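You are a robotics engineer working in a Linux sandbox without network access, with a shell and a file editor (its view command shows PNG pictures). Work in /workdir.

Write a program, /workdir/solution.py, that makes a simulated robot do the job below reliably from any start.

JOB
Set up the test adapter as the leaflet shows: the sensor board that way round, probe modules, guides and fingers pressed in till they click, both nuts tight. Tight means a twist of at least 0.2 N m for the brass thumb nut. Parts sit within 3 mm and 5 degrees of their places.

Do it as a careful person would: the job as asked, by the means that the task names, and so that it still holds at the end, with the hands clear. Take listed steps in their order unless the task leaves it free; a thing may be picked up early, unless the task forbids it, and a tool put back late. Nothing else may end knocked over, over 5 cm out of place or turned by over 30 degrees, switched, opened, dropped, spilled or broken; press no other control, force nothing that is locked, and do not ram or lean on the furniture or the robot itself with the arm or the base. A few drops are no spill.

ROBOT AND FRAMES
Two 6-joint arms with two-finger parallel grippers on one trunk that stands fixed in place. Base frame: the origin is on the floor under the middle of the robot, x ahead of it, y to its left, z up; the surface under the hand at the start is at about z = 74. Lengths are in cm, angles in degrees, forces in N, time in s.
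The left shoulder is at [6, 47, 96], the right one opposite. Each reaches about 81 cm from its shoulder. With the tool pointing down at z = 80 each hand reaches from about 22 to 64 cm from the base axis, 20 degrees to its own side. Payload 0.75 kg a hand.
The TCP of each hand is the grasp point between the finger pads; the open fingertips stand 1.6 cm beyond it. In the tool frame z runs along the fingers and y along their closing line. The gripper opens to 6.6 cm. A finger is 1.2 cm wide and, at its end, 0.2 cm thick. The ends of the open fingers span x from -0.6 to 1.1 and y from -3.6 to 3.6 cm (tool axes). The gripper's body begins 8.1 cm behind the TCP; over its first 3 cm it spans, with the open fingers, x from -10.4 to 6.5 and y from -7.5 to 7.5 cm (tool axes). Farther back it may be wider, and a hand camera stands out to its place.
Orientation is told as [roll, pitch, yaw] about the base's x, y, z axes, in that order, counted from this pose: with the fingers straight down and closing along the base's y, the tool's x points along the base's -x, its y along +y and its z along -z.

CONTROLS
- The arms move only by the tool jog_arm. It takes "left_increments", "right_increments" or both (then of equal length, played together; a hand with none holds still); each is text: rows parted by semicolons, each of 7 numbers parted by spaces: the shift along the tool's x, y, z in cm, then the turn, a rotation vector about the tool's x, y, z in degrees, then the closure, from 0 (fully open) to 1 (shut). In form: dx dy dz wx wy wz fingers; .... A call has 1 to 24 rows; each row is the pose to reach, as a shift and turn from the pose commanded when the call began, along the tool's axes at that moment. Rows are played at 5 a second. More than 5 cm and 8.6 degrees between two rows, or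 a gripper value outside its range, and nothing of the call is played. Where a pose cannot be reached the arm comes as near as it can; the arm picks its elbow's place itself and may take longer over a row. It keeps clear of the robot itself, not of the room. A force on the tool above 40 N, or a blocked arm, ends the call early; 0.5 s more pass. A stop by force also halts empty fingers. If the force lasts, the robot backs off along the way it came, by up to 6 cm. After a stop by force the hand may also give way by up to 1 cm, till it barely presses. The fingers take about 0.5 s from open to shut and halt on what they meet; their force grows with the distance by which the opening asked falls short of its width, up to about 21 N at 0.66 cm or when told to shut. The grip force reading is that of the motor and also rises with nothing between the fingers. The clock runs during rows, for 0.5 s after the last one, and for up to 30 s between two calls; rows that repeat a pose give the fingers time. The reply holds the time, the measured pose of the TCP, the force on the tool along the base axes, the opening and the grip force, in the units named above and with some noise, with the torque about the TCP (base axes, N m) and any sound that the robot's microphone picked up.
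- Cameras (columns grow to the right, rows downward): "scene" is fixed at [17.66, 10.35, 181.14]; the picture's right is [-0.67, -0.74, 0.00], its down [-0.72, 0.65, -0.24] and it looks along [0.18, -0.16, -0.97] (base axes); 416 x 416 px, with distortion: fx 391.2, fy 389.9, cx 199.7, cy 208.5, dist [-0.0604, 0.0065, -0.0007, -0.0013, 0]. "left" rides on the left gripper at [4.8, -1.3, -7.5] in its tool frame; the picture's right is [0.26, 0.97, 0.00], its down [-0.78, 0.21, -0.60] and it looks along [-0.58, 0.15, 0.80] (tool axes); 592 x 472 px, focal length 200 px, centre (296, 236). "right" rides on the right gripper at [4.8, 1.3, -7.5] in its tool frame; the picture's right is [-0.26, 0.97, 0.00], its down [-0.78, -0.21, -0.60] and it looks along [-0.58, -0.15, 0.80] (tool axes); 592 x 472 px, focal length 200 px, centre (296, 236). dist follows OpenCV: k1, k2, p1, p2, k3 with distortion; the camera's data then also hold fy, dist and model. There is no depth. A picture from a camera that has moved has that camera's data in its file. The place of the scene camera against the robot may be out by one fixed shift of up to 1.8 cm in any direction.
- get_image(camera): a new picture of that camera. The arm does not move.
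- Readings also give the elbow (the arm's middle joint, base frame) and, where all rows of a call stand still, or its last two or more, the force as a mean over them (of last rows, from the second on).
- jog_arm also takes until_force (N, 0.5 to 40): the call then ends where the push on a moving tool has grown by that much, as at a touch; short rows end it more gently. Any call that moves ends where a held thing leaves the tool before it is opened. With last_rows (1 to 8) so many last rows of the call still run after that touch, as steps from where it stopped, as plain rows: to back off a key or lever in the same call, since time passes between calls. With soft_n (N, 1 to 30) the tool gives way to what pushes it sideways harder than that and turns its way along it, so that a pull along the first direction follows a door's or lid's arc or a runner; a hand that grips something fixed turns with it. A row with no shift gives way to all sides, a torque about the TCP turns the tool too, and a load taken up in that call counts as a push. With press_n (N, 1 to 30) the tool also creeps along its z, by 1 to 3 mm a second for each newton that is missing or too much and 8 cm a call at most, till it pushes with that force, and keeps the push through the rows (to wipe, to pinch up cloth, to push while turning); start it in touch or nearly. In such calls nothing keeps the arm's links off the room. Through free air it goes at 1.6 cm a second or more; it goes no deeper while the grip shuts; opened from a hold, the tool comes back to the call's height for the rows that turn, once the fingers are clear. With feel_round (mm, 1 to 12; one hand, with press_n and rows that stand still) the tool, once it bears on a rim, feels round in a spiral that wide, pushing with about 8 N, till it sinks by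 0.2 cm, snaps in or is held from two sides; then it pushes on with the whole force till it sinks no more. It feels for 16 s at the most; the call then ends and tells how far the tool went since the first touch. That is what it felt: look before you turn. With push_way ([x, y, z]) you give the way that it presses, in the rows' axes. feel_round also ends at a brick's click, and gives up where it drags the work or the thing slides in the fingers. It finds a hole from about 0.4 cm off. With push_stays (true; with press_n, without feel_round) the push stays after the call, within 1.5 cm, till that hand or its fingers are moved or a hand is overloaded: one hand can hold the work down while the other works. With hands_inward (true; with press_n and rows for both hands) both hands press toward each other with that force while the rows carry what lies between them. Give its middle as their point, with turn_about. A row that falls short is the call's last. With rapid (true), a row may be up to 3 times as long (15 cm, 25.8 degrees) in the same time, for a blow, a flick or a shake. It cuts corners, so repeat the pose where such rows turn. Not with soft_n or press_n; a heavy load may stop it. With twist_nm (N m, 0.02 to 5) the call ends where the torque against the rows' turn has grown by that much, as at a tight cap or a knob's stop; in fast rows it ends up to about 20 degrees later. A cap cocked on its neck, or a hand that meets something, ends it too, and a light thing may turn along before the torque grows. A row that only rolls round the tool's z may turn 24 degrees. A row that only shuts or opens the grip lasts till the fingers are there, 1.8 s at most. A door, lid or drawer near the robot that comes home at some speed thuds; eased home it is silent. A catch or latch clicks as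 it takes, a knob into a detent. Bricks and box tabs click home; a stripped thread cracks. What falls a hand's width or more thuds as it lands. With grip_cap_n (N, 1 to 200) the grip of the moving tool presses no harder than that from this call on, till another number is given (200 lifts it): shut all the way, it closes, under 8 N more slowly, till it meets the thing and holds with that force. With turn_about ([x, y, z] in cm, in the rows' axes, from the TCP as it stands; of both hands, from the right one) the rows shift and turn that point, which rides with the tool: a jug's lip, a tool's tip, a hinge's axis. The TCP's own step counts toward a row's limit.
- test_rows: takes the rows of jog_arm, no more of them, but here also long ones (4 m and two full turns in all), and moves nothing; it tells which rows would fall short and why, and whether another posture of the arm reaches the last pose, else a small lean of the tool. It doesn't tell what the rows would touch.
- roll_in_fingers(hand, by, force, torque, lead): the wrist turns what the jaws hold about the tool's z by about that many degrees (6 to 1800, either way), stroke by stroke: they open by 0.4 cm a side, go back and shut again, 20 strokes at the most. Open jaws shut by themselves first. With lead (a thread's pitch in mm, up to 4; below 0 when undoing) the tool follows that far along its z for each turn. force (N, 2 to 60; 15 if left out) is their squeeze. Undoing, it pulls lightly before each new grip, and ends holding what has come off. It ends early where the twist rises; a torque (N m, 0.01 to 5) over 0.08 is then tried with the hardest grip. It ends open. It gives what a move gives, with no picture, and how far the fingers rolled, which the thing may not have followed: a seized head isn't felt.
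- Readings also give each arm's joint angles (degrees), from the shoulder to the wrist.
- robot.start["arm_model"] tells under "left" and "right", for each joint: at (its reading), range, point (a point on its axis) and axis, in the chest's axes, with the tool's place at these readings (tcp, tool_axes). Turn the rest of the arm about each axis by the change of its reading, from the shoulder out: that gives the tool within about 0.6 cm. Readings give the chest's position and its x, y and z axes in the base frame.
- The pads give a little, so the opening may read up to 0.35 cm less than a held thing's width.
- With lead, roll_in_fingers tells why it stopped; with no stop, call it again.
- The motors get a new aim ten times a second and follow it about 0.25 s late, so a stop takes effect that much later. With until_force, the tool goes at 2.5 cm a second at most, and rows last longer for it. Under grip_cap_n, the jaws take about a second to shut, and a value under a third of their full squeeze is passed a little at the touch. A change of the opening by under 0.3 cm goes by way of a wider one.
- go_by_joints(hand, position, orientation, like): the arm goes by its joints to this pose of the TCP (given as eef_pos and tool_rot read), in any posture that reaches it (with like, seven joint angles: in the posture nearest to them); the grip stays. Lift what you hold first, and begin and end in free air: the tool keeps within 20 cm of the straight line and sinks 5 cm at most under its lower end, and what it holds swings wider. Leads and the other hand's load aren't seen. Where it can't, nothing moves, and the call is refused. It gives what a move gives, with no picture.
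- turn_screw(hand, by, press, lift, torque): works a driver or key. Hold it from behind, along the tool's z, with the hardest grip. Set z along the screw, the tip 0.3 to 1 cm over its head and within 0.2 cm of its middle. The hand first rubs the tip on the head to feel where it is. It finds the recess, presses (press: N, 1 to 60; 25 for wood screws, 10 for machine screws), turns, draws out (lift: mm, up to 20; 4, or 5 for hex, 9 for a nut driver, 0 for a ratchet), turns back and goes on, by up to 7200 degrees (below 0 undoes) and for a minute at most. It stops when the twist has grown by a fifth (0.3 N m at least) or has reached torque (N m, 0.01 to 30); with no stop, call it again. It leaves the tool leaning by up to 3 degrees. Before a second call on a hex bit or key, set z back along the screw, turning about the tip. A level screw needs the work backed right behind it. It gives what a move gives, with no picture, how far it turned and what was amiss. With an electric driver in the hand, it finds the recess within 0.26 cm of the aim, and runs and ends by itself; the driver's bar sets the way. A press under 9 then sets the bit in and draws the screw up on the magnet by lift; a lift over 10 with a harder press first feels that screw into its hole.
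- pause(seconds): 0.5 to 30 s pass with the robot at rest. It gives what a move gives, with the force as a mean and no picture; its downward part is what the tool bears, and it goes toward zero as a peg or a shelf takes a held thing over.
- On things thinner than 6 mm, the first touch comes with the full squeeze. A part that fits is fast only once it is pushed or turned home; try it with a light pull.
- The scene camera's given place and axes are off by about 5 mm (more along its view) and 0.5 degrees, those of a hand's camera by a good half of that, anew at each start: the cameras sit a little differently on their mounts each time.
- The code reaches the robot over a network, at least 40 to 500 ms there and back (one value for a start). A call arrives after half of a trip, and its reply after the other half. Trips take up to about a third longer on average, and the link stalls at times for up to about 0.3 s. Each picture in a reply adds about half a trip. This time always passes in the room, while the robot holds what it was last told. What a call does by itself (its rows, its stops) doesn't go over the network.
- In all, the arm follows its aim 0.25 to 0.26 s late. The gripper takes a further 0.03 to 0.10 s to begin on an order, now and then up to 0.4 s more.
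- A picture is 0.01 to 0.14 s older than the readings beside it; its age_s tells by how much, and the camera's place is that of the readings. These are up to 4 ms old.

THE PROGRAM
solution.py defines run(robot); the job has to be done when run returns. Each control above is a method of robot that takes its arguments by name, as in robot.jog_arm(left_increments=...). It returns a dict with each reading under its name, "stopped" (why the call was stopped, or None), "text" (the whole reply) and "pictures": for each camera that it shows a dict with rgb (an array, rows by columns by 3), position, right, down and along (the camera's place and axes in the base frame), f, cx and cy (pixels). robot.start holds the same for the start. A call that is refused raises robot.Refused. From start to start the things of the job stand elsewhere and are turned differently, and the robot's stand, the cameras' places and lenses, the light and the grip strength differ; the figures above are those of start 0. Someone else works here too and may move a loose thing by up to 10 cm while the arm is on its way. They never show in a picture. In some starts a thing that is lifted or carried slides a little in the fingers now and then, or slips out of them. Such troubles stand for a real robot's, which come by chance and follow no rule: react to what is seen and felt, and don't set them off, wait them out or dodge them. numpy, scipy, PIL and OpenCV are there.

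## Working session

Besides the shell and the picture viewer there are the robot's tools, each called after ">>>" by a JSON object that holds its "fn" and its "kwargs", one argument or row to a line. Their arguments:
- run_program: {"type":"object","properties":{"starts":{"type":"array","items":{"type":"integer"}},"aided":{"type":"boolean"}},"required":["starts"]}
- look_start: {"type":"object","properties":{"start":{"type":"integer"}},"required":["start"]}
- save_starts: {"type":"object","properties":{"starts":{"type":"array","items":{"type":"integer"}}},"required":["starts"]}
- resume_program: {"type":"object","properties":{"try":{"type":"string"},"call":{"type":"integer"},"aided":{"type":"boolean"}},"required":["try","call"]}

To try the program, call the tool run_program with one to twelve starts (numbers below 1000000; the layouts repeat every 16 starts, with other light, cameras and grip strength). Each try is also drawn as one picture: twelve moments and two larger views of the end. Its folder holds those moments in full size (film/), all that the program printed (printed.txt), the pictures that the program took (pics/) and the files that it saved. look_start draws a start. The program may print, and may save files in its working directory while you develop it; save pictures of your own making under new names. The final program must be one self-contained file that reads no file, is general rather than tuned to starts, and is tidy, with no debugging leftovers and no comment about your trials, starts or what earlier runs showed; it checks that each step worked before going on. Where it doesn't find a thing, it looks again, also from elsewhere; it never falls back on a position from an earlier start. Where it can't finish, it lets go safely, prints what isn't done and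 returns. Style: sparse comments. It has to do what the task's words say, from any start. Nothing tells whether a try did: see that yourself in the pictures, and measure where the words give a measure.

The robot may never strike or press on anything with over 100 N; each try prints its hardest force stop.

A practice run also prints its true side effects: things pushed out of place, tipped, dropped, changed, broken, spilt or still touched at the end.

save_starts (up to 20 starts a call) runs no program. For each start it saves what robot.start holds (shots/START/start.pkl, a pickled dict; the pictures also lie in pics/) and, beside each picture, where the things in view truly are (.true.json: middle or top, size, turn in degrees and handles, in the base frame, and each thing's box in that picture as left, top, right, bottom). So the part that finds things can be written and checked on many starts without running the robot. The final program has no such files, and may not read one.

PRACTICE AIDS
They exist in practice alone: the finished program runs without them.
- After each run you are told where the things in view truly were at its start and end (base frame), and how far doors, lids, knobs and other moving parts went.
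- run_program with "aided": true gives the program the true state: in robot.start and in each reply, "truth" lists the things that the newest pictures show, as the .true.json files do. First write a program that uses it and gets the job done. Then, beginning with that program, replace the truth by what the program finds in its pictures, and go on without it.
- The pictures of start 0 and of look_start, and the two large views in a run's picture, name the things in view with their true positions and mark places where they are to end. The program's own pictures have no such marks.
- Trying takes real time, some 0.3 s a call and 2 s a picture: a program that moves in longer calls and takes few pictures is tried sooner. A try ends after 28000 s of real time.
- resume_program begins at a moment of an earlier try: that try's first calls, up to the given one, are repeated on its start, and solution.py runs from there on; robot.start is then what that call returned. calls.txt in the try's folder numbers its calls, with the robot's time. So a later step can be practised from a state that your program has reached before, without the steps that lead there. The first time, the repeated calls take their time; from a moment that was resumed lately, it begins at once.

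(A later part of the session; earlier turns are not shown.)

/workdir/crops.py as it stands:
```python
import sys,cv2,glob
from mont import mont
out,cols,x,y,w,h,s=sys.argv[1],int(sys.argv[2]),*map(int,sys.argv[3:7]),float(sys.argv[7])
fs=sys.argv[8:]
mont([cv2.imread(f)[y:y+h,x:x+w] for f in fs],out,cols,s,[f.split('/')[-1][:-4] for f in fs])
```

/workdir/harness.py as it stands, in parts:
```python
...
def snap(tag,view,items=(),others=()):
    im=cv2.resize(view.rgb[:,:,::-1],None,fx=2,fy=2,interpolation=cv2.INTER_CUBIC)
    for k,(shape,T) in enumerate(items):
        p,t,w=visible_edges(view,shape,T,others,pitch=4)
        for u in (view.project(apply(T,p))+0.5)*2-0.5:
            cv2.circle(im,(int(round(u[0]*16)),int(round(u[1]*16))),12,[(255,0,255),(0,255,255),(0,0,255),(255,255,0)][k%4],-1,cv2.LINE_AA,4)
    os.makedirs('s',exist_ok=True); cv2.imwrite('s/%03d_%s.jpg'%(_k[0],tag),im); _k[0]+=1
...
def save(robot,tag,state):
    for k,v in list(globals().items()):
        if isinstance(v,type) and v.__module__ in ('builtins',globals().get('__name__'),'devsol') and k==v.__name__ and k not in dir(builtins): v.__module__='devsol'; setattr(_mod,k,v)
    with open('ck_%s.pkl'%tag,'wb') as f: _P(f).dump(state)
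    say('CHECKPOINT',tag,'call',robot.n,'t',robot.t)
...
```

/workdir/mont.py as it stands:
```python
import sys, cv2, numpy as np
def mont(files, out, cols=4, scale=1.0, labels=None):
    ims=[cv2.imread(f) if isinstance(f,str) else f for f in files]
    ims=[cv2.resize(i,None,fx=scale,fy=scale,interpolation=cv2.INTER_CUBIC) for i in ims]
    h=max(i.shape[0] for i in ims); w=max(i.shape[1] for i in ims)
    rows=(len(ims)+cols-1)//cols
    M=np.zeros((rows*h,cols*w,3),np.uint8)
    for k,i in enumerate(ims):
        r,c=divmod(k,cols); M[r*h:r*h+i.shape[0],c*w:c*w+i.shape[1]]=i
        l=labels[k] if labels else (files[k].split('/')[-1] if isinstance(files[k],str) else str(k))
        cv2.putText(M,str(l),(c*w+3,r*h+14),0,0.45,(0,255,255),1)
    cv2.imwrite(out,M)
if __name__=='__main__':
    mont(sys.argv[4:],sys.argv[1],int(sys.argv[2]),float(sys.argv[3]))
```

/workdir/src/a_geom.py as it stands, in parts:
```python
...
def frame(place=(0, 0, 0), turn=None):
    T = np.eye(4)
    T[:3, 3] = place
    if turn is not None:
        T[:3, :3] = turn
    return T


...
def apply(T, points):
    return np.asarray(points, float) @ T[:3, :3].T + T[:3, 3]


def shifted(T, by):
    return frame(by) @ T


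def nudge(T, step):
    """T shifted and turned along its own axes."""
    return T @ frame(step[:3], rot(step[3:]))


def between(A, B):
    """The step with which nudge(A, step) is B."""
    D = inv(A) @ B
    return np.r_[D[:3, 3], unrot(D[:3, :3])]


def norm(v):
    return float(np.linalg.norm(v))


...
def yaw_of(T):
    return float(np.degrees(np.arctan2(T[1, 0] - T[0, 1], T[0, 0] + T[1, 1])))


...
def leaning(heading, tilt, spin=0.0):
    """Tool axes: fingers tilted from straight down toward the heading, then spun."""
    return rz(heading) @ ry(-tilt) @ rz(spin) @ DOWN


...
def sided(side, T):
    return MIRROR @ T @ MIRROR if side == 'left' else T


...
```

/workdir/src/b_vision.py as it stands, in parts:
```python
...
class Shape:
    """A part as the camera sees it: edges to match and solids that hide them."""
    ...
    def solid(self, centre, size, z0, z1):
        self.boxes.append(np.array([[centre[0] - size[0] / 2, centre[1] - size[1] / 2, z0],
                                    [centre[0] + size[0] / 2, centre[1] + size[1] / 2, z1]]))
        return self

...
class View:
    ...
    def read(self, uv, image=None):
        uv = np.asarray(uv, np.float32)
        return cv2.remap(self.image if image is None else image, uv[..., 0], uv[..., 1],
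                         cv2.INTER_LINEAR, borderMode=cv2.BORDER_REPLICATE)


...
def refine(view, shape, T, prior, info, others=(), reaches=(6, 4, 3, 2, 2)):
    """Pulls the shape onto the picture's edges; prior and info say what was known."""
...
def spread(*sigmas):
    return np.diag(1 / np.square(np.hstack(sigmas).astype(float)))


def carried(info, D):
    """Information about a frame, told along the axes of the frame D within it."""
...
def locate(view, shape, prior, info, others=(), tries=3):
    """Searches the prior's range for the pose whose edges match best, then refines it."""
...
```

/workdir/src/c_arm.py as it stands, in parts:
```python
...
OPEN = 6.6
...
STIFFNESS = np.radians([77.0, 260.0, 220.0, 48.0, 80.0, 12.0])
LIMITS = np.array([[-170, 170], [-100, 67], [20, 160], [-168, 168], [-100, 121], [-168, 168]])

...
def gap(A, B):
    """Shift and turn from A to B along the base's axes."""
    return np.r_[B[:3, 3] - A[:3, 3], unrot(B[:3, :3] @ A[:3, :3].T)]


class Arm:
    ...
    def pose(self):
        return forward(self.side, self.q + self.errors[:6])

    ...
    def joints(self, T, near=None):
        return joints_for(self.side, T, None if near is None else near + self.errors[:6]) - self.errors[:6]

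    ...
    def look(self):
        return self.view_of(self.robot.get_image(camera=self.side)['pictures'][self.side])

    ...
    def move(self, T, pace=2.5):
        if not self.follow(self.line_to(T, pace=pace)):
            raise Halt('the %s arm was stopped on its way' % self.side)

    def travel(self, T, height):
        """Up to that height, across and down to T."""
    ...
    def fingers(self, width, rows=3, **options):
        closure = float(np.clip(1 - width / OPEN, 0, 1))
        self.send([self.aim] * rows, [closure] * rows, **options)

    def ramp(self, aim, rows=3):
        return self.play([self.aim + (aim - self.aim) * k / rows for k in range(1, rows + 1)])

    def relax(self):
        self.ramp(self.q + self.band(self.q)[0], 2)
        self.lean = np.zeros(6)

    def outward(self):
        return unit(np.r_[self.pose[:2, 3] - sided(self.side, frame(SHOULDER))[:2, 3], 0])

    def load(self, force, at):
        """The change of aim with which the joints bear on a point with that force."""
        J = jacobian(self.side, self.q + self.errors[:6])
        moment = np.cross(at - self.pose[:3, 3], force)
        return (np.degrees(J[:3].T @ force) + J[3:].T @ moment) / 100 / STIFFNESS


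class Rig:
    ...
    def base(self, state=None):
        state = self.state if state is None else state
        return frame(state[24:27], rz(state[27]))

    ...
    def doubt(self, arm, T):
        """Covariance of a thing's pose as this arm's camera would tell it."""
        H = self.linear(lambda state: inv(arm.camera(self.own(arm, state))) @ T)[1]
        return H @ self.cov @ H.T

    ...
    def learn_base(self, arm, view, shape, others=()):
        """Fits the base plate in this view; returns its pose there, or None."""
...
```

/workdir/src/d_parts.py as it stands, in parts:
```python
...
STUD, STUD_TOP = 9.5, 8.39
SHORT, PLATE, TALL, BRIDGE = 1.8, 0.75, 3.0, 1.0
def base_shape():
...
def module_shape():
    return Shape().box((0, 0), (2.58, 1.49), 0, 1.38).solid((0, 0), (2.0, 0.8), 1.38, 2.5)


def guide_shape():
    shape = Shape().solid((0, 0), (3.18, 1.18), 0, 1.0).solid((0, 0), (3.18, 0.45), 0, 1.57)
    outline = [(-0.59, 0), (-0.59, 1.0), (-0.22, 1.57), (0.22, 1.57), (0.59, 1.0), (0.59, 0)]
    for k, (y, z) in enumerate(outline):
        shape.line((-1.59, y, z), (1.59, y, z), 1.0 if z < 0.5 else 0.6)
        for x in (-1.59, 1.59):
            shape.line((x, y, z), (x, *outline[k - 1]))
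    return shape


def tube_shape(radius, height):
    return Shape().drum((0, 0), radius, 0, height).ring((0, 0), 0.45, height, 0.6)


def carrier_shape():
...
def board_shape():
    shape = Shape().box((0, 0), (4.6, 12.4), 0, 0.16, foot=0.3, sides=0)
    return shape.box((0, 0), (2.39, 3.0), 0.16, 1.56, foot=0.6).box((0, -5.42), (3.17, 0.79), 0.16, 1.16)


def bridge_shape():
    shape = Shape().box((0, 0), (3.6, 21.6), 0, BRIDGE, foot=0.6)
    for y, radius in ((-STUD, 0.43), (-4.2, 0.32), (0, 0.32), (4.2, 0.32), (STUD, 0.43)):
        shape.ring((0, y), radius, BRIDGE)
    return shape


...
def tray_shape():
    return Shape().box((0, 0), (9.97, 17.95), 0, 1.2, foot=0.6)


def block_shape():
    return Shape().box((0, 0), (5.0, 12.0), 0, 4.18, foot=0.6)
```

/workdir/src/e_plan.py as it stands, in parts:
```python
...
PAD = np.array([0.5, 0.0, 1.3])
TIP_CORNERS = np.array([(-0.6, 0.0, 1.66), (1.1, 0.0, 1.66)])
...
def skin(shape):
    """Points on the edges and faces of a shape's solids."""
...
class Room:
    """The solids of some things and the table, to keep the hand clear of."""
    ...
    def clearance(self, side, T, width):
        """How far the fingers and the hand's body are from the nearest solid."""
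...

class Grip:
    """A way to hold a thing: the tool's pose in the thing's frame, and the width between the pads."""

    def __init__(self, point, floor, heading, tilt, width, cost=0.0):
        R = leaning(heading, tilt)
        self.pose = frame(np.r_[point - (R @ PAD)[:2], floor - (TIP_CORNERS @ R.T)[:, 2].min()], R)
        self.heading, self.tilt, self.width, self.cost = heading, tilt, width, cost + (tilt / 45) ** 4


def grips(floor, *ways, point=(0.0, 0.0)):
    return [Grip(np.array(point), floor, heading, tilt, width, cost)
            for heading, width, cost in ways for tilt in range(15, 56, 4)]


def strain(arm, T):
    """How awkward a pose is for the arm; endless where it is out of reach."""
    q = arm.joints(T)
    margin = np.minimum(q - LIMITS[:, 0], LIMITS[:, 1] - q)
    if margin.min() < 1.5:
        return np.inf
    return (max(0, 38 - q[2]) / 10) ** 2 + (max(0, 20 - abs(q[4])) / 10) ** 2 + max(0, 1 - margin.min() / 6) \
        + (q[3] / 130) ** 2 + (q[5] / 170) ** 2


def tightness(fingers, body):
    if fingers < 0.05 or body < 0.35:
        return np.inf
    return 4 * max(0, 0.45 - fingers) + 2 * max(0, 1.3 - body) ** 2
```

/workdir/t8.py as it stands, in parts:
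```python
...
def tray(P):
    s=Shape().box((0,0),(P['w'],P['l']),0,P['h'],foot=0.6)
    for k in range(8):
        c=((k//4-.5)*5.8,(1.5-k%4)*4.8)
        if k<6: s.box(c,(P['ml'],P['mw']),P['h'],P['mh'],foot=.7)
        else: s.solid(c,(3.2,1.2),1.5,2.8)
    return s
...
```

View /workdir/v/a.png

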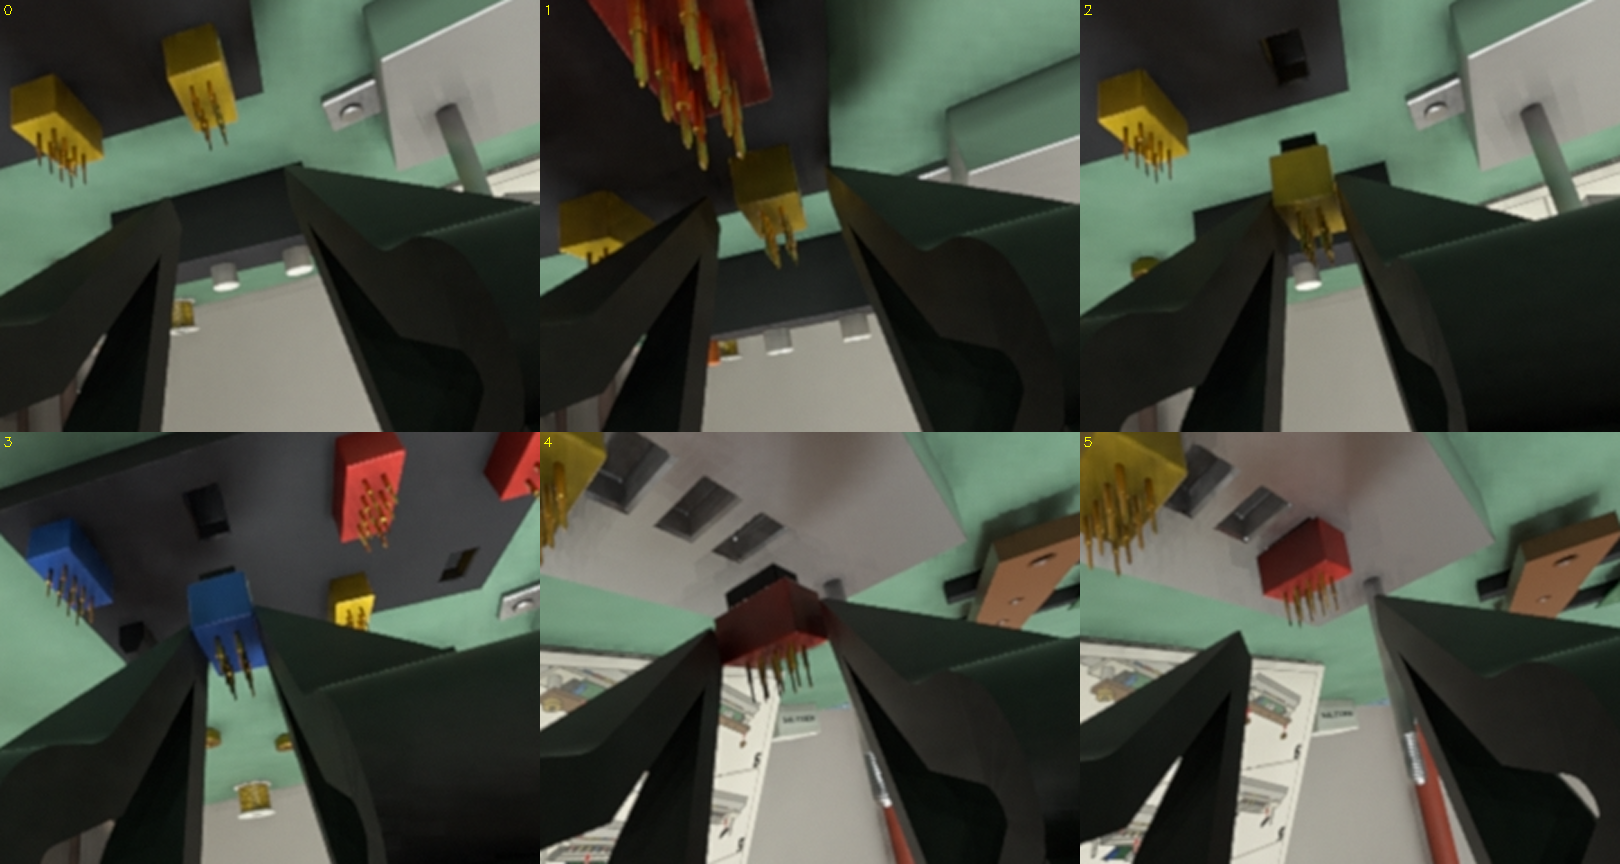

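```bash
cd /workdir; python3 - <<'E'
s=open('src/c_arm.py').read()
s=s.replace("LIMITS = np.array([[-170, 170], [-100, 67], [20, 160], [-168, 168], [-100, 121], [-168, 168]])","LIMITS = np.array([[-170, 170], [-100, 68.8], [22, 160], [-168, 168], [-100, 121], [-168, 168]])")
open('src/c_arm.py','w').write(s)
s=open('src/d_parts.py').read()
s=s.replace(".solid((0, 0), (2.0, 0.8), 1.38, 2.5)",".solid((0, 0), (1.75, 0.75), 1.38, 2.5).solid((0, 0), (1.55, 0.8), -0.7, 0)")
s=s.replace("    outline = [(-0.59, 0)","    shape.solid((0, 0), (1.9, 0.55), -0.6, 0)\n    outline = [(-0.59, 0)")
open('src/d_parts.py','w').write(s)
s=open('src/e_plan.py').read()
a=s.index("class Grip:")
s=s[:a]+'''class Grip:
    """A way to hold a thing: the tool's pose in the thing's frame, and the width between the pads."""

    def __init__(self, point, floor, heading, tilt, width, cost, back):
        R = leaning(heading, tilt)
        place = point - (R @ PAD + back * rz(heading)[:, 0])[:2]
        self.pose = frame(np.r_[place, floor - (TIP_CORNERS @ R.T)[:, 2].min()], R)
        self.heading, self.tilt, self.width, self.cost = heading, tilt, width, cost + (tilt / 45) ** 4


def grips(floor, heading, width, cost=0.0, point=(0.0, 0.0), back=0.0):
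    """Grips at all tilts; floor is the height of the fingers' lowest corner."""
    return [Grip(np.array(point), floor, heading, tilt, width, cost, back) for tilt in range(15, 56, 4)]


def strain(arm, T):
    """How awkward a pose is for the arm; endless where it is out of reach."""
    q = arm.joints(T)
    margin = np.minimum(q - LIMITS[:, 0], LIMITS[:, 1] - q).min()
    if margin < 0:
        return np.inf
    return (max(0, 40 - q[2]) / 10) ** 2 + (max(0, 20 - abs(q[4])) / 10) ** 2 + max(0, 1 - margin / 5) \\
        + (q[3] / 130) ** 2 + (q[5] / 170) ** 2


def tightness(fingers, body):
    if fingers < -0.25 or body < 0.3:
        return np.inf
    return 4 * max(0, 0.3 - fingers) + 2 * max(0, 1.2 - body) ** 2


class Kind:
    """A sort of part: its shape, its grips and the turns that leave it the same."""

    def __init__(self, name, shape, grips=(), turns=(0, 180)):
        self.name, self.shape, self.grips = name, shape, grips
        self.turns = [frame(turn=rz(angle)) for angle in turns]
        self.round = len(turns) > 2
        self.foot = -skin(shape)[:, 2].min()


class Thing:
    def __init__(self, kind, pose, holder=None):
        self.kind, self.pose, self.holder, self.done = kind, pose, holder, False


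ROUND = range(-180, 180, 12)
BASE, TRAY, BLOCK = Kind('base', base_shape()), Kind('tray', tray_shape()), Kind('finger stand', block_shape())
MODULE_GRIPS = grips(0.3, 60, 2.98, back=0.35) + grips(0.3, -60, 2.98, back=0.35) + grips(0.3, 0, 1.5, 0.5) \\
    + grips(0.3, 90, 2.6)
RED, BLUE, YELLOW = (Kind(colour + ' probe module', module_shape(), MODULE_GRIPS) for colour in ('red', 'blue', 'yellow'))
GUIDE = Kind('guide', guide_shape(), grips(0.15, 0, 1.2) + grips(0.1, 90, 3.2, 0.3)
             + grips(0.1, 69.6, 3.39, 0.5) + grips(0.1, -69.6, 3.39, 0.5))
SHORT_SLEEVE = Kind('short sleeve', tube_shape(0.82, SHORT), grips(0.4, 0, 1.64), ROUND)
TALL_SLEEVE = Kind('tall sleeve', tube_shape(0.82, TALL), grips(1.3, 0, 1.64), ROUND)
NUT = Kind('nut', tube_shape(1.25, 1.4), grips(0.3, 0, 2.5), ROUND)
CARRIER = Kind('carrier', carrier_shape(), grips(0.05, 0, 5.04, point=(0, 8.28)) + grips(0.05, 0, 5.04, point=(0, -8.28)))
BOARD = Kind('sensor board', board_shape(), sum((grips(0.4, heading, width, cost) for heading, width, cost in (
    (0, 3.0, 0), (180, 3.0, 0), (90, 2.4, 0), (-90, 2.4, 0), (38.6, 3.84, 0.5), (-38.6, 3.84, 0.5), (141.4, 3.84, 0.5),
    (-141.4, 3.84, 0.5))), []), (0,))
BAR = Kind('bar', bridge_shape(), sum((grips(0.1, 90, 3.6, 0.3 * s, (0, -s)) for s in (0, 2, 3, 4, 6)), []))


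def stance(arm, thing, pose, grip, room, spare, rise):
    """The cheapest tool pose for this grip on the thing at that pose, with its cost."""
    poses = [pose @ turn @ grip.pose for turn in thing.kind.turns]
    best = np.inf, None
    for cost, T in sorted(((strain(arm, T), T) for T in poses), key=lambda option: option[0]):
        if cost >= best[0]:
            break
        cost = max(cost, strain(arm, shifted(T, rise * UP)))
        cost += tightness(*room.clearance(arm.side, T, grip.width + spare)) if cost < best[0] else 0
        best = (cost, T) if cost < best[0] else best
    return best
'''
open('src/e_plan.py','w').write(s)
E
cat > expbase.py <<'E'
class W: pass
spot=lambda k: ((k//4-.5)*5.8,(1.5-k%4)*4.8,1.2)
def setup0(w):
    o=np.array([.62,.3,0]); P=lambda x,y,z,a=0: frame(o+(x,y,z),rz(a))
    w.base=Thing(BASE,w.rig.base()); tray=Thing(TRAY,frame((47.5,-26.3,74),rz(-16.5))); block=Thing(BLOCK,frame((62.8,-26.5,74),rz(-15)))
    w.things=[w.base,tray,block]+[Thing(k,tray.pose@frame(spot(j)),tray) for j,k in enumerate((RED,RED,BLUE,BLUE,YELLOW,YELLOW,GUIDE,GUIDE))]
    w.things+=[Thing(SHORT_SLEEVE,P(43.7,-11.7,74)),Thing(SHORT_SLEEVE,P(50,2.5,74)),Thing(TALL_SLEEVE,P(39.8,-7.6,74)),Thing(TALL_SLEEVE,P(43.5,-.1,74)),
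       Thing(CARRIER,P(38.7,26.1,75.2,-16)),Thing(BOARD,P(47.1,23.7,75.2,-16)),Thing(BAR,P(54.7,21.5,75.2,-16)),Thing(NUT,P(62.6,-40.3,74)),Thing(NUT,frame((70.1,-35.4,74)))]
def of(w,kind): return [t for t in w.things if t.kind is kind]
def placed(w,*skip): return [(t.kind.shape,t.pose) for t in w.things if t not in skip]
def lookbase(w,a,thing=None,H=None,tag='base'):
    v=a.look(); sh=base_shape()
    T=w.rig.learn_base(a,v,sh,placed(w,w.base,thing)+([(thing.kind.shape,a.pose@H)] if thing else [])); say(tag,None if T is None else between(w.rig.base(),T)); return v,(w.rig.base() if T is None else T)
def plan(w,arm,thing,seat,rise):
    src=Room(placed(w)); dst=Room(placed(w,thing)+[(thing.kind.shape,seat)]); best=(np.inf,)
    for g in thing.kind.grips:
        c1,T1=stance(arm,thing,seat,g,dst,.3,rise)
        if c1+g.cost<best[0]:
            c0,T0=stance(arm,thing,thing.pose,g,src,1.0,4)
            if c0+c1+g.cost<best[0]: best=(c0+c1+g.cost,g,T0,T1)
    if len(best)>1: say('plan',arm.side,thing.kind.name,'cost %.2f'%best[0],best[1].heading,best[1].tilt,arm.joints(best[2]),arm.joints(best[3]))
    return best
def sight(w,A,thing,v,slack=.4):
    main=thing.holder or thing; sh=Shape().add(main.kind.shape); kids=[t for t in w.things if t.holder is main]
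    rel=[inv(main.pose)@t.pose for t in kids]
    for t,r in zip(kids,rel): sh.add(t.kind.shape,r[:3,3])
    cov=w.rig.doubt(A,main.pose)+np.diag(np.square([slack,slack,.04,.12,.12,.01 if main.kind.round else 2*slack]))
    f=locate(v,sh,main.pose,np.linalg.inv(cov),placed(w,main,*kids)); say('sight',main.kind.name,'%.2f %d'%(f.share,f.count),between(main.pose,f.pose)); snap('sight',v,[(sh,f.pose)])
    main.pose=f.pose
    for t,r in zip(kids,rel): t.pose=f.pose@r
def held(w,A,thing,H,v=None,tag='held',sig=(.12,3)):
    v=v or A.look(); T=A.pose@H; M=thing.kind.shape
    info=carried(spread(sig[0],.03,sig[0],1,sig[1],1),inv(frame(PAD))@H)
    f=locate(v,M,T,info,placed(w,thing)); say(tag,'%.2f %d'%(f.share,f.count),between(T,f.pose),A.width); snap(tag,v,[(M,f.pose)]); return inv(A.pose)@f.pose
def pick(w,A,thing,g,T,lift=4):
    G=inv(thing.pose)@T
    A.fingers(min(g.width+1.4,OPEN),1); A.travel(shifted(T,4*UP),90)
    sight(w,A,thing,A.look()); T=thing.pose@G
    A.move(T,1.5); say('land',gap(A.pose,T)); 
    A.fingers(0,4); say('grip',A.width,A.reply[A.side+'_gripper_force'],gap(A.pose,T))
    H=inv(A.pose)@thing.pose; H0=inv(G); pad=apply(G,PAD); off=apply(H,pad)-PAD; off[1]=0
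    H=shifted(H0,off); thing.holder=None
    A.move(shifted(A.pose,lift*UP),1.5)
    return held(w,A,thing,H,tag='lifted')
def fz(A): return A.reply[A.side+'_ft_force'][2]
def park(A): A.travel(sided(A.side,frame((33,-32,98),leaning(30,10))),92)
E
cat > exp.py <<'E'
def onstud(w,A,thing,seat,entry):
    c,g,T0,T1=plan(w,A,thing,seat,entry+1.5); H=pick(w,A,thing,g,T0)
    S=inv(w.rig.base())@T1@inv(g.pose)
    H=H@frame(turn=rz(-yaw_of(g.pose@H)))
    A.travel(shifted(T1,(entry+1.3)*UP),91); u=A.outward()
    for k,d in enumerate((0,0,.12,-.12,.24,-.24)):
        v,T=lookbase(w,A,thing,H); seat=T@S; H=held(w,A,thing,H,v,'hover'); goal=shifted(seat@inv(H),d*u)
        def st(): return '%s %4.1f %s'%(apply(inv(seat),(A.pose@H)[:3,3])-[0,0,entry],fz(A),between(seat,A.pose@H)[3:])
        A.move(shifted(goal,(entry-.6)*UP),.8); say('land',d,st()); H2=held(w,A,thing,H,None,'landed')
        if apply(inv(seat),(A.pose@H2)[:3,3])[2]<entry-.35: break
        A.move(shifted(goal,(entry+1.3)*UP),1.5)
    else: return
    A.move(shifted(goal,3*UP),1.0); say('down',st()); held(w,A,thing,H,None,'mid')
    A.move(shifted(goal,0.05*UP),1.0); say('down',st()); held(w,A,thing,H,None,'low')
    A.fingers(g.width+.8,3); thing.pose=seat; A.move(shifted(A.pose,UP-3*A.pose[:3,2])); snap('end',A.look(),[(thing.kind.shape,seat)])
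def run(robot):
    robot=Spy(robot); w=load(robot,'018_start0','calib'); L,A=w.L,w.A; setup0(w); B=w.rig.base()
    s=of(w,SHORT_SLEEVE)
    onstud(w,A,s[0],B@frame((0,-STUD,0)),STUD_TOP); park(A)
    onstud(w,L,s[1],B@frame((0,STUD,0)),STUD_TOP)
    save(robot,'sleeves',w)
E
```

```text
(no output)
```

>>> {"fn": "resume_program", "kwargs": {
  "try": "018_start0",
  "call": 17
}}

```text
start 0: the program ran to its end; ended at 93 s after 38 calls; force stops 0; side effects: none; picture: runs/020_start0/film.png
truly, at the start (base frame, cm): white board carrier middle [38.7, 26.1, 75.8], turned -106.0 degrees; green sensor board middle [47.1, 23.7, 76.0], turned -106.0 degrees; brown bridge bar middle [54.7, 21.5, 75.7], turned -106.0 degrees; short black sleeve middle [43.7, -11.7, 74.9], turned -129.0 degrees; tall silver sleeve middle [43.5, -0.1, 75.5], turned -101.0 degrees; short black sleeve middle [50.0, 2.5, 74.9], turned -61.0 degrees; tall silver sleeve middle [39.8, -7.6, 75.5], turned -73.0 degrees; red probe module middle [46.1, -18.8, 76.1], turned -107.0 degrees; blue probe module middle [43.3, -28.0, 76.1], turned -107.0 degrees; yellow probe module middle [51.6, -20.5, 76.1], turned -107.0 degrees; yellow probe module middle [50.2, -25.1, 76.1], turned -107.0 degrees; red probe module middle [44.7, -23.4, 76.1], turned -107.0 degrees; blue probe module middle [41.9, -32.6, 76.1], turned -107.0 degrees; black board guide middle [48.9, -29.7, 75.7], turned -107.0 degrees; brass thumb nut middle [62.6, -40.3, 74.7], turned -94.0 degrees; black board guide middle [47.5, -34.3, 75.7], turned -107.0 degrees
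truly, at the end (base frame, cm): white board carrier middle [38.7, 26.1, 75.8], turned -106.0 degrees; green sensor board middle [47.1, 23.7, 76.0], turned -106.0 degrees; brown bridge bar middle [54.7, 21.5, 75.7], turned -106.0 degrees; short black sleeve middle [58.6, -13.7, 77.1], turned -125.0 degrees; tall silver sleeve middle [43.5, -0.1, 75.5], turned -101.0 degrees; short black sleeve middle [58.5, 5.3, 77.1], turned -54.0 degrees; tall silver sleeve middle [39.8, -7.6, 75.5], turned -73.0 degrees; red probe module middle [46.1, -18.8, 76.1], turned -107.0 degrees; blue probe module middle [43.3, -28.0, 76.1], turned -107.0 degrees; yellow probe module middle [51.6, -20.5, 76.1], turned -107.0 degrees; yellow probe module middle [50.2, -25.1, 76.1], turned -107.0 degrees; red probe module middle [44.7, -23.4, 76.1], turned -107.0 degrees; blue probe module middle [41.9, -32.6, 76.1], turned -107.0 degrees; black board guide middle [48.9, -29.7, 75.7], turned -107.0 degrees; brass thumb nut middle [62.6, -40.3, 74.7], turned -94.0 degrees; black board guide middle [47.5, -34.3, 75.7], turned -107.0 degrees
```

```bash
cd /workdir; cat > o.sh <<'E'
#!/bin/bash
d=$(ls -d /workdir/runs/*/ | tail -1); cat $d/out.txt | tr -s ' '; tail -5 $d/printed.txt 2>/dev/null | cut -c1-200
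E
chmod +x o.sh; ./o.sh
```

```text
plan right short sleeve cost 0.62 0 19 [44.17 39.98 92.5 -7.08 31.57 7.81] [32.1 56.69 53.54 0.13 53.63 -9.87]
sight short sleeve 0.59 26 [ 0.08 -0.12 0.01 -0. 0.01 -0. ]
land [ 0.17 0.14 0.19 0.27 -0.02 -0.03]
grip 1.65 21.1 [ 0.09 0.15 0.21 0.2 0.09 -0.12]
lifted 0.81 29 [ 0. 0.01 0.11 -0.49 0.61 0.01] 1.65
base [ 0.04 -0. 0. -0.02 -0.09 0.05]
hover 0.84 30 [ 0. 0. -0.01 -0.08 0.19 0.01] 1.65
land 0 [-0.02 -0. -0.49] -2.1 [-0.15 0.14 0.11]
landed 0.82 29 [-0.01 0. 0.01 -0.09 0.58 0.01] 1.65
down [-0.08 -0. -5.52] 3.3 [0.02 0.29 0.07]
mid 0.85 21 [-0. -0. 0.02 -0.07 -1.71 -0. ] 1.65
down [-0.08 -0.07 -8.26] 5.2 [ 0.02 0.28 -0.12]
low 0.71 15 [ 0.03 0. 0.03 -0.05 -1.01 0. ] 1.61
plan left short sleeve cost 0.77 0 27 [45.04 53.41 66.9 1.71 33.09 -3.54] [39.27 62.02 44.6 -3.26 46.73 6.33]
sight short sleeve 0.62 28 [-0.08 -0.15 0.01 -0. 0. -0. ]
land [ 0.11 -0.02 0.06 -0.16 -0.2 -0.16]
grip 1.64 20.8 [ 0.1 0.03 0.04 -0.17 -0.07 0.2 ]
lifted 0.71 28 [-0.01 0.01 0.14 -0.32 -0.57 -0. ] 1.64
base [-0. -0. 0. -0.03 -0.01 -0.01]
hover 0.82 31 [-0.03 -0. 0.03 0.23 -0.49 -0. ] 1.64
land 0 [ 0.06 -0.01 -0.59] -0.6 [-0. -0.2 0.09]
landed 0.85 32 [-0.03 -0. 0.01 0.15 0.2 -0. ] 1.64
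down [-0.09 0.02 -5.46] 2.9 [-0.06 0.15 0.12]
mid 0.77 20 [ 0.01 -0. 0.02 0.16 -0.39 0. ] 1.61
down [ 0.01 0.04 -8.33] 4.9 [-0.05 0.15 0.09]
low 0.88 20 [ 0. -0. 0.03 0.01 -0.22 0. ] 1.61
CHECKPOINT sleeves call 38 t 92.4
```

```bash
cd /workdir; cat > exp.py <<'E'
def twostud(w,A,thing,seat,entry):
    c,g,T0,T1=plan(w,A,thing,seat,entry+1.5); H=pick(w,A,thing,g,T0,5)
    S=inv(w.rig.base())@T1@inv(g.pose); near=np.sign(g.pose[1,3]); P=frame((0,near*STUD,0))
    def tipped(h,a,yaw=0): return seat@frame((0,0,h))@P@frame(turn=rx(-near*a)@rz(yaw))@inv(P)@inv(H)
    def st(H): X=inv(seat)@A.pose@H; return '%s %s %4.1f %s'%(apply(X,(0,near*STUD,0))-[0,near*STUD,entry],apply(X,(0,-near*STUD,0))+[0,near*STUD,-entry],fz(A),A.reply[A.side+'_moment'])
    seat=w.rig.base()@S
    A.travel(tipped(entry+1.5,2),91); save(robot_,'hover',(w,H))
    for k in range(3):
        v,T=lookbase(w,A,thing,H); seat=T@S; H=held(w,A,thing,H,v,'hover')
        A.move(tipped(entry-.5,3),.8); say('land',st(H)); H2=held(w,A,thing,H,None,'landed'); say('  seen',st(H2))
        if apply(inv(seat)@A.pose@H2,(0,near*STUD,0))[2]<entry-.3: break
        A.move(tipped(entry+1.5,2),1.5)
    else: return
    A.move(tipped(entry-.9,0),.5); say('level',st(H)); H2=held(w,A,thing,H,None,'level'); say('  seen',st(H2))
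    if apply(inv(seat)@A.pose@H2,(0,-near*STUD,0))[2]>entry-.3: return
    A.move(tipped(entry/2,0),.8); say('down',st(H)); held(w,A,thing,H,None,'mid')
    A.move(tipped(.05,0),.8); say('down',st(H)); held(w,A,thing,H,None,'low')
    A.fingers(g.width+.4,3); thing.pose=seat; A.move(shifted(A.pose,3*UP-2*A.pose[:3,2])); snap('end',A.look(),[(thing.kind.shape,seat)])
def run(robot):
    global robot_
    robot=robot_=Spy(robot); w=load(robot,'020_start0','sleeves'); L,A=w.L,w.A; B=w.rig.base(); rebind(w)
    twostud(w,L,of(w,CARRIER)[0],B@frame((0,0,SHORT)),STUD_TOP-SHORT)
    save(robot,'carrier',w)
E
cat >> expbase.py <<'E'
def rebind(w):
    kinds={k.name:k for k in globals().values() if isinstance(k,Kind)}
    for t in w.things: t.kind=kinds[t.kind.name]
E
```

```text
(no output)
```

>>> {"fn": "resume_program", "kwargs": {
  "try": "020_start0",
  "call": 55
}}

```text
start 0: the program ran to its end; ended at 124 s after 22 calls; force stops 0; side effects: none; picture: runs/021_start0/film.png
truly, at the start (base frame, cm): white board carrier middle [38.7, 26.1, 75.8], turned -106.0 degrees; green sensor board middle [47.1, 23.7, 76.0], turned -106.0 degrees; brown bridge bar middle [54.7, 21.5, 75.7], turned -106.0 degrees; short black sleeve middle [43.7, -11.7, 74.9], turned -129.0 degrees; tall silver sleeve middle [43.5, -0.1, 75.5], turned -101.0 degrees; short black sleeve middle [50.0, 2.5, 74.9], turned -61.0 degrees; tall silver sleeve middle [39.8, -7.6, 75.5], turned -73.0 degrees; red probe module middle [46.1, -18.8, 76.1], turned -107.0 degrees; blue probe module middle [43.3, -28.0, 76.1], turned -107.0 degrees; yellow probe module middle [51.6, -20.5, 76.1], turned -107.0 degrees; yellow probe module middle [50.2, -25.1, 76.1], turned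 -107.0 degrees; red probe module middle [44.7, -23.4, 76.1], turned -107.0 degrees; blue probe module middle [41.9, -32.6, 76.1], turned -107.0 degrees; black board guide middle [48.9, -29.7, 75.7], turned -107.0 degrees; brass thumb nut middle [62.6, -40.3, 74.7], turned -94.0 degrees; black board guide middle [47.5, -34.3, 75.7], turned -107.0 degrees
truly, at the end (base frame, cm): white board carrier middle [58.5, -4.2, 78.6], turned -90.0 degrees; green sensor board middle [47.1, 23.7, 76.0], turned -106.0 degrees; brown bridge bar middle [54.7, 21.5, 75.7], turned -106.0 degrees; tall silver sleeve middle [43.5, -0.1, 75.5], turned -101.0 degrees; tall silver sleeve middle [39.8, -7.6, 75.5], turned -73.0 degrees; red probe module middle [46.1, -18.8, 76.1], turned -107.0 degrees; blue probe module middle [43.3, -28.0, 76.1], turned -107.0 degrees; yellow probe module middle [51.6, -20.5, 76.1], turned -107.0 degrees; yellow probe module middle [50.2, -25.1, 76.1], turned -107.0 degrees; red probe module middle [44.7, -23.4, 76.1], turned -107.0 degrees; blue probe module middle [41.9, -32.6, 76.1], turned -107.0 degrees; black board guide middle [48.9, -29.7, 75.7], turned -107.0 degrees; brass thumb nut middle [62.6, -40.3, 74.7], turned -94.0 degrees; black board guide middle [47.5, -34.3, 75.7], turned -107.0 degrees; brass thumb nut middle [70.1, -35.4, 74.7], turned -105.0 degrees; white pressure finger middle [64.0, -22.1, 77.1], turned -105.0 degrees
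```

```bash
cd /workdir; ./o.sh; tail -3 runs/020_start0/calls.txt | cut -c1-100
```

```text
plan left carrier cost 2.02 0 39 [ 22.28 21.93 142.71 7.13 -23.46 -1.15] [ 47.76 64.5 41.23 -37.5 51.85 66.9 ]
sight carrier 0.82 163 [-0.23 -0.22 0.06 0.01 -0.03 0.54]
land [-0.03 -0.06 -0.02 -0.13 -0.04 -0.02]
grip 4.92 21.0 [-0.01 -0.01 -0.02 0.02 -0.08 0. ]
lifted 0.79 133 [ 0.07 0. 0.04 0.27 -0.38 0.46] 4.92
CHECKPOINT hover call 10 t 112.3
base [ 0.01 -0.01 0.04 -0.01 0. -0. ]
hover 0.71 120 [ 0.04 0.01 -0.03 0.21 0.07 0.41] 4.92
land [-0.01 0.05 -0.63] [-0.2 0.07 0.12] 2.3 [0.23, 0.11, 0.06]
landed 0.71 120 [-0.04 -0. 0.01 -0.14 0.19 -0.27] 4.92
 seen [-0.01 0.08 -0.62] [-0.28 0.09 0.15] 2.3 [0.23, 0.11, 0.06]
level [ 0.08 0.07 -1.06] [ 0.33 0.07 -0.93] 0.4 [-0.2, -0.13, 0.05]
level 0.74 115 [-0.03 -0. 0.03 -0.19 0.15 -0.1 ] 4.93
 seen [ 0.07 0.08 -1.06] [ 0.27 0.08 -0.89] 0.4 [-0.2, -0.13, 0.05]
down [ 0.02 0.07 -3.39] [ 0.34 0.08 -3.18] 2.4 [0.1, 0.09, 0.4]
mid 0.74 115 [-0.03 -0. 0.04 -0.18 0.12 -0.04] 4.93
down [ 0.02 0.07 -6.5 ] [ 0.33 0.07 -6.26] 2.8 [0.11, 0.19, 0.38]
low 0.77 118 [-0.07 -0. 0.05 -0.41 0.37 -0.38] 4.93
CHECKPOINT carrier call 22 t 124.3
53 90.8 s jog_arm
54 92.4 s jog_arm
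55 92.5 s get_image
```

```bash
cd /workdir; python3 crops.py v/a.png 3 0 0 1184 700 0.5 runs/021_start0/s/00[0235]*.jpg runs/021_start0/s/00[67]*.jpg
```

```text
(no output)
```

View /workdir/v/a.png

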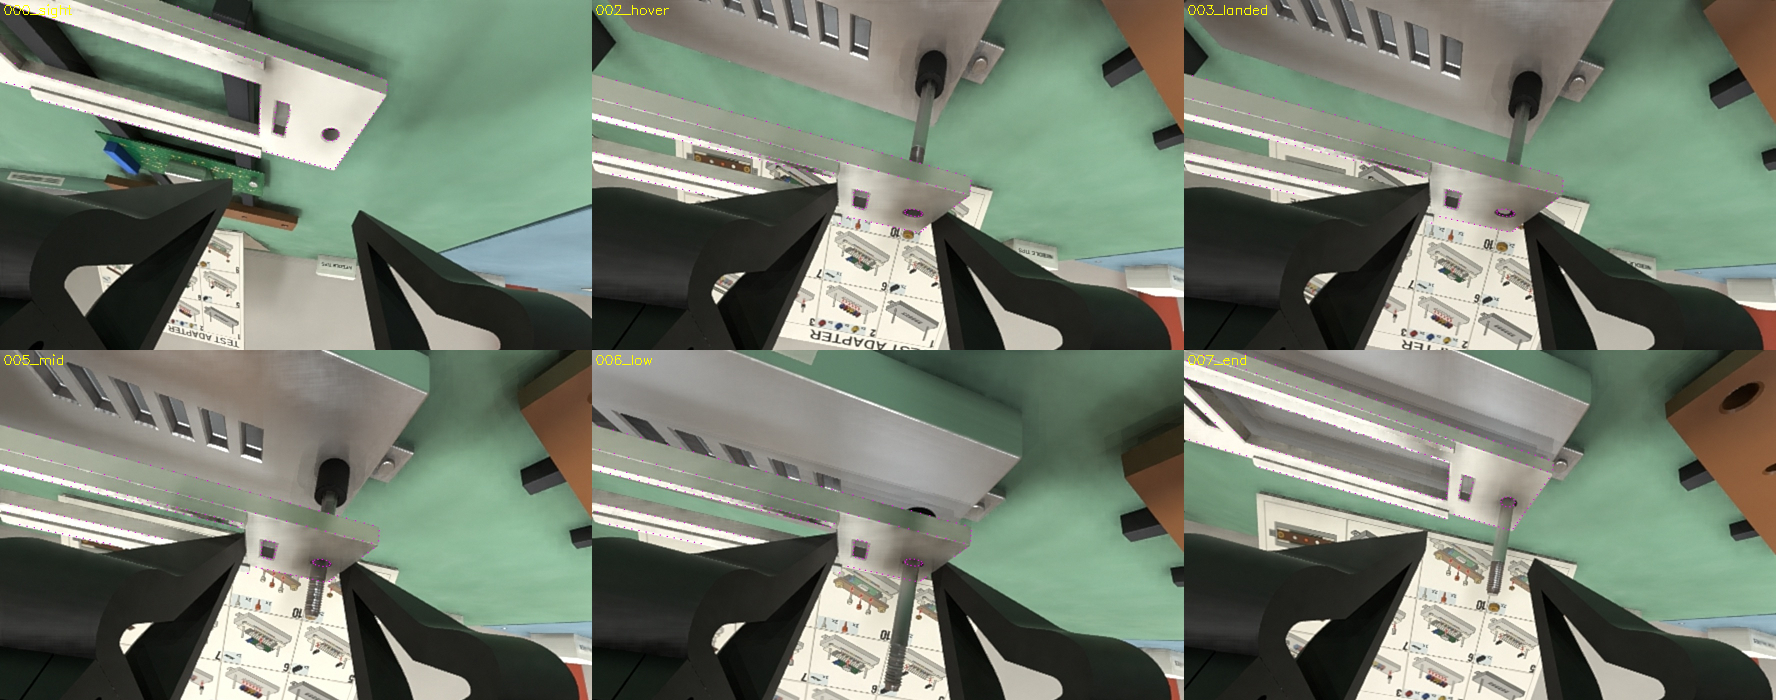

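```bash
cd /workdir; cat >> expbase.py <<'E'
def held(w,A,thing,H,v=None,tag='held',sig=(.12,3)):
    v=v or A.look(); M=thing.kind.shape; g=thing.grip; P=frame(PAD)
    D=between(P,H@thing.G@P); H=nudge(P,D*[1,0,1,0,1,0])@inv(thing.G@P); T=A.pose@H
    info=carried(spread(sig[0],.03,sig[0],.25,sig[1],.25),inv(P)@H)
    if g.heading%90: 
        cov=np.linalg.inv(info); cov[5,5]+=4; info=np.linalg.inv(cov)
    f=locate(v,M,T,info,placed(w,thing)); H=inv(A.pose)@f.pose; say(tag,'%.2f %d'%(f.share,f.count),between(P,H@thing.G@P),A.width); snap(tag,v,[(M,f.pose)]); return H
def pick(w,A,thing,g,T,lift=4):
    G=inv(thing.pose)@T
    A.fingers(min(g.width+1.2,OPEN),1); A.travel(shifted(T,4*UP),90)
    sight(w,A,thing,A.look()); T=thing.pose@G
    A.move(T,1.5); e=gap(A.pose,T)
    A.fingers(0,4); say('grip',A.width,A.reply[A.side+'_gripper_force'],e,gap(A.pose,T))
    H=inv(A.pose)@thing.pose; pad=apply(G,PAD); off=apply(H,pad)-PAD; off[1]=0
    H=shifted(inv(g.pose),off); thing.holder=None; thing.G=g.pose; thing.grip=g
    A.move(shifted(A.pose,lift*UP),1.5)
    return held(w,A,thing,H,tag='lifted')
def host(w,A,v,T,other,rel,thing,H):
    if other is None: return T
    P=T@rel; f=refine(v,other.kind.shape,P,P,spread(.08,.08,.04,.15,.15,.3),placed(w,other,thing)+[(thing.kind.shape,A.pose@H)],(3,2,2))
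    say('host %.2f'%f.share,between(P,f.pose)); return f.pose@inv(rel)
def letgo(w,A,thing,seat,by=.5):
    A.fingers(thing.grip.width+by,3); thing.pose=seat; A.move(shifted(A.pose,2*UP-2*A.pose[:3,2])); snap('end',A.look(),[(thing.kind.shape,seat)])
def onstud(w,A,thing,seat,entry):
    c,g,T0,T1=plan(w,A,thing,seat,entry+1.5); H=pick(w,A,thing,g,T0)
    S=inv(w.rig.base())@T1@inv(g.pose)
    A.travel(shifted(T1,(entry+1.3)*UP),91); u=A.outward()
    for k,d in enumerate((0,0,.12,-.12,.24,-.24)):
        v,T=lookbase(w,A,thing,H); seat=T@S; H=held(w,A,thing,H,v,'hover'); goal=shifted(seat@inv(H),d*u)
        def st(): return '%s %4.1f %s'%(apply(inv(seat),(A.pose@H)[:3,3])-[0,0,entry],fz(A),between(seat,A.pose@H)[3:])
        A.move(shifted(goal,(entry-.6)*UP),.8); say('land',d,st()); H2=held(w,A,thing,H,None,'landed')
        if apply(inv(seat),(A.pose@H2)[:3,3])[2]<entry-.35: break
        A.move(shifted(goal,(entry+1.3)*UP),1.5)
    else: return
    A.move(shifted(goal,0.05*UP),1.0); say('down',st()); letgo(w,A,thing,seat,.8)
def click(w,A,thing,seat,entry,other=None,rel=None,lift=4):
    c,g,T0,T1=plan(w,A,thing,seat,entry+1.5); H=pick(w,A,thing,g,T0,lift)
    S=inv(w.rig.base())@T1@inv(g.pose)
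    A.travel(shifted(T1,(entry+1.3)*UP),88+entry); u=A.outward(); foot=np.array([0,0,-entry])
    def off(): return apply(inv(seat)@A.pose@H,foot)-foot
    def st(): return '%s %4.1f %s'%(off(),fz(A),between(seat,A.pose@H)[3:])
    for k,d in enumerate((0,0,-.1,.1,-.2,.2)):
        v,T=lookbase(w,A,thing,H); seat=host(w,A,v,T,other,rel,thing,H)@S; H=held(w,A,thing,H,v,'hover'); goal=shifted(seat@inv(H),d*u)
        A.move(shifted(goal,(entry-.3)*UP),.8); say('land',d,st(),'rad %.2f'%(seat[:3,:3]@off()@u)); a0=A.aim.copy(); q0=A.q.copy()
        for F,r in ((3,0),(5,-4),(5,4)):
            if off()[2]<entry-.24 or norm(off()[:2]-d*u@seat[:3,:2])>.2: break
            A.ramp(a0+A.load(-F*UP+r*u,seat[:3,3])); say((F,r),st())
        if off()[2]<entry-.24: break
        A.move(shifted(goal,(entry+1.3)*UP),1.5)
    else: return
    a0=a0+A.q-q0; A.sounds=''
    for F in np.arange(4,20,2):
        A.ramp(a0+A.load(-F*UP,apply(seat,foot)),2); say(F,st())
        if A.sounds: break
    held(w,A,thing,H,None,'after'); A.relax(); letgo(w,A,thing,seat)
E
cat > exp.py <<'E'
def board(w,A,thing,seat):
    c,g,T0,T1=plan(w,A,thing,seat,3); H=pick(w,A,thing,g,T0,5); S=inv(w.rig.base())@T1@inv(g.pose)
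    A.travel(shifted(T1,2.6*UP),90)
    v,T=lookbase(w,A,thing,H); seat=T@S; H=held(w,A,thing,H,v,'hover'); goal=seat@inv(H)
    A.move(shifted(goal,0*UP),.6); say('land',between(seat,A.pose@H),fz(A)); held(w,A,thing,H); letgo(w,A,thing,seat,.8)
def run(robot):
    global robot_
    robot=robot_=Spy(robot); w=load(robot,'021_start0','carrier'); L,A=w.L,w.A; B=w.rig.base(); rebind(w); park(L)
    C=of(w,CARRIER)[0]
    for t,i in zip(of(w,GUIDE),(1,-1)):
        click(w,A,t,B@frame((0,i*6.84,SHORT+PLATE)),.6,C,frame((0,0,SHORT)))
    save(robot,'guides',w); park(A)
    board(w,L,of(w,BOARD)[0],B@frame((0,0,SHORT+PLATE)))
    s=of(w,TALL_SLEEVE); onstud(w,L,s[1],B@frame((0,STUD,2.55)),STUD_TOP-2.55); park(L)
    onstud(w,A,s[0],B@frame((0,-STUD,2.55)),STUD_TOP-2.55)
    save(robot,'tall',w)
E
```

```text
(no output)
```

>>> {"fn": "resume_program", "kwargs": {
  "try": "021_start0",
  "call": 77
}}

```text
start 0: the program ran to its end; ended at 307 s after 117 calls; force stops 0; side effects: none; picture: runs/022_start0/film.png
truly, at the start (base frame, cm): white board carrier middle [38.7, 26.1, 75.8], turned -106.0 degrees; green sensor board middle [47.1, 23.7, 76.0], turned -106.0 degrees; brown bridge bar middle [54.7, 21.5, 75.7], turned -106.0 degrees; short black sleeve middle [43.7, -11.7, 74.9], turned -129.0 degrees; tall silver sleeve middle [43.5, -0.1, 75.5], turned -101.0 degrees; short black sleeve middle [50.0, 2.5, 74.9], turned -61.0 degrees; tall silver sleeve middle [39.8, -7.6, 75.5], turned -73.0 degrees; red probe module middle [46.1, -18.8, 76.1], turned -107.0 degrees; blue probe module middle [43.3, -28.0, 76.1], turned -107.0 degrees; yellow probe module middle [51.6, -20.5, 76.1], turned -107.0 degrees; yellow probe module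 middle [50.2, -25.1, 76.1], turned -107.0 degrees; red probe module middle [44.7, -23.4, 76.1], turned -107.0 degrees; blue probe module middle [41.9, -32.6, 76.1], turned -107.0 degrees; black board guide middle [48.9, -29.7, 75.7], turned -107.0 degrees; brass thumb nut middle [62.6, -40.3, 74.7], turned -94.0 degrees; black board guide middle [47.5, -34.3, 75.7], turned -107.0 degrees
truly, at the end (base frame, cm): white board carrier middle [58.5, -4.3, 78.6], turned -90.0 degrees; green sensor board middle [58.6, -4.2, 80.2], turned -91.0 degrees; brown bridge bar middle [54.7, 21.5, 75.7], turned -106.0 degrees; tall silver sleeve middle [58.6, 5.2, 80.3], turned -112.0 degrees; short black sleeve middle [58.6, 5.3, 77.1], turned -54.0 degrees; tall silver sleeve middle [58.5, -13.8, 80.3], turned -78.0 degrees; red probe module middle [46.1, -18.8, 76.1], turned -106.0 degrees; blue probe module middle [43.5, -28.1, 76.1], turned -106.0 degrees; yellow probe module middle [51.7, -20.4, 76.1], turned -106.0 degrees; yellow probe module middle [50.4, -25.0, 76.1], turned -106.0 degrees; red probe module middle [44.8, -23.4, 76.1], turned -106.0 degrees; blue probe module middle [42.2, -32.7, 76.1], turned -106.0 degrees; black board guide middle [59.1, 3.1, 79.4], turned 137.0 degrees; brass thumb nut middle [62.6, -40.3, 74.7], turned -94.0 degrees; black board guide middle [18.0, -40.6, 75.1], turned -64.0 degrees; brass thumb nut middle [70.1, -35.4, 74.7], turned -105.0 degrees
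```

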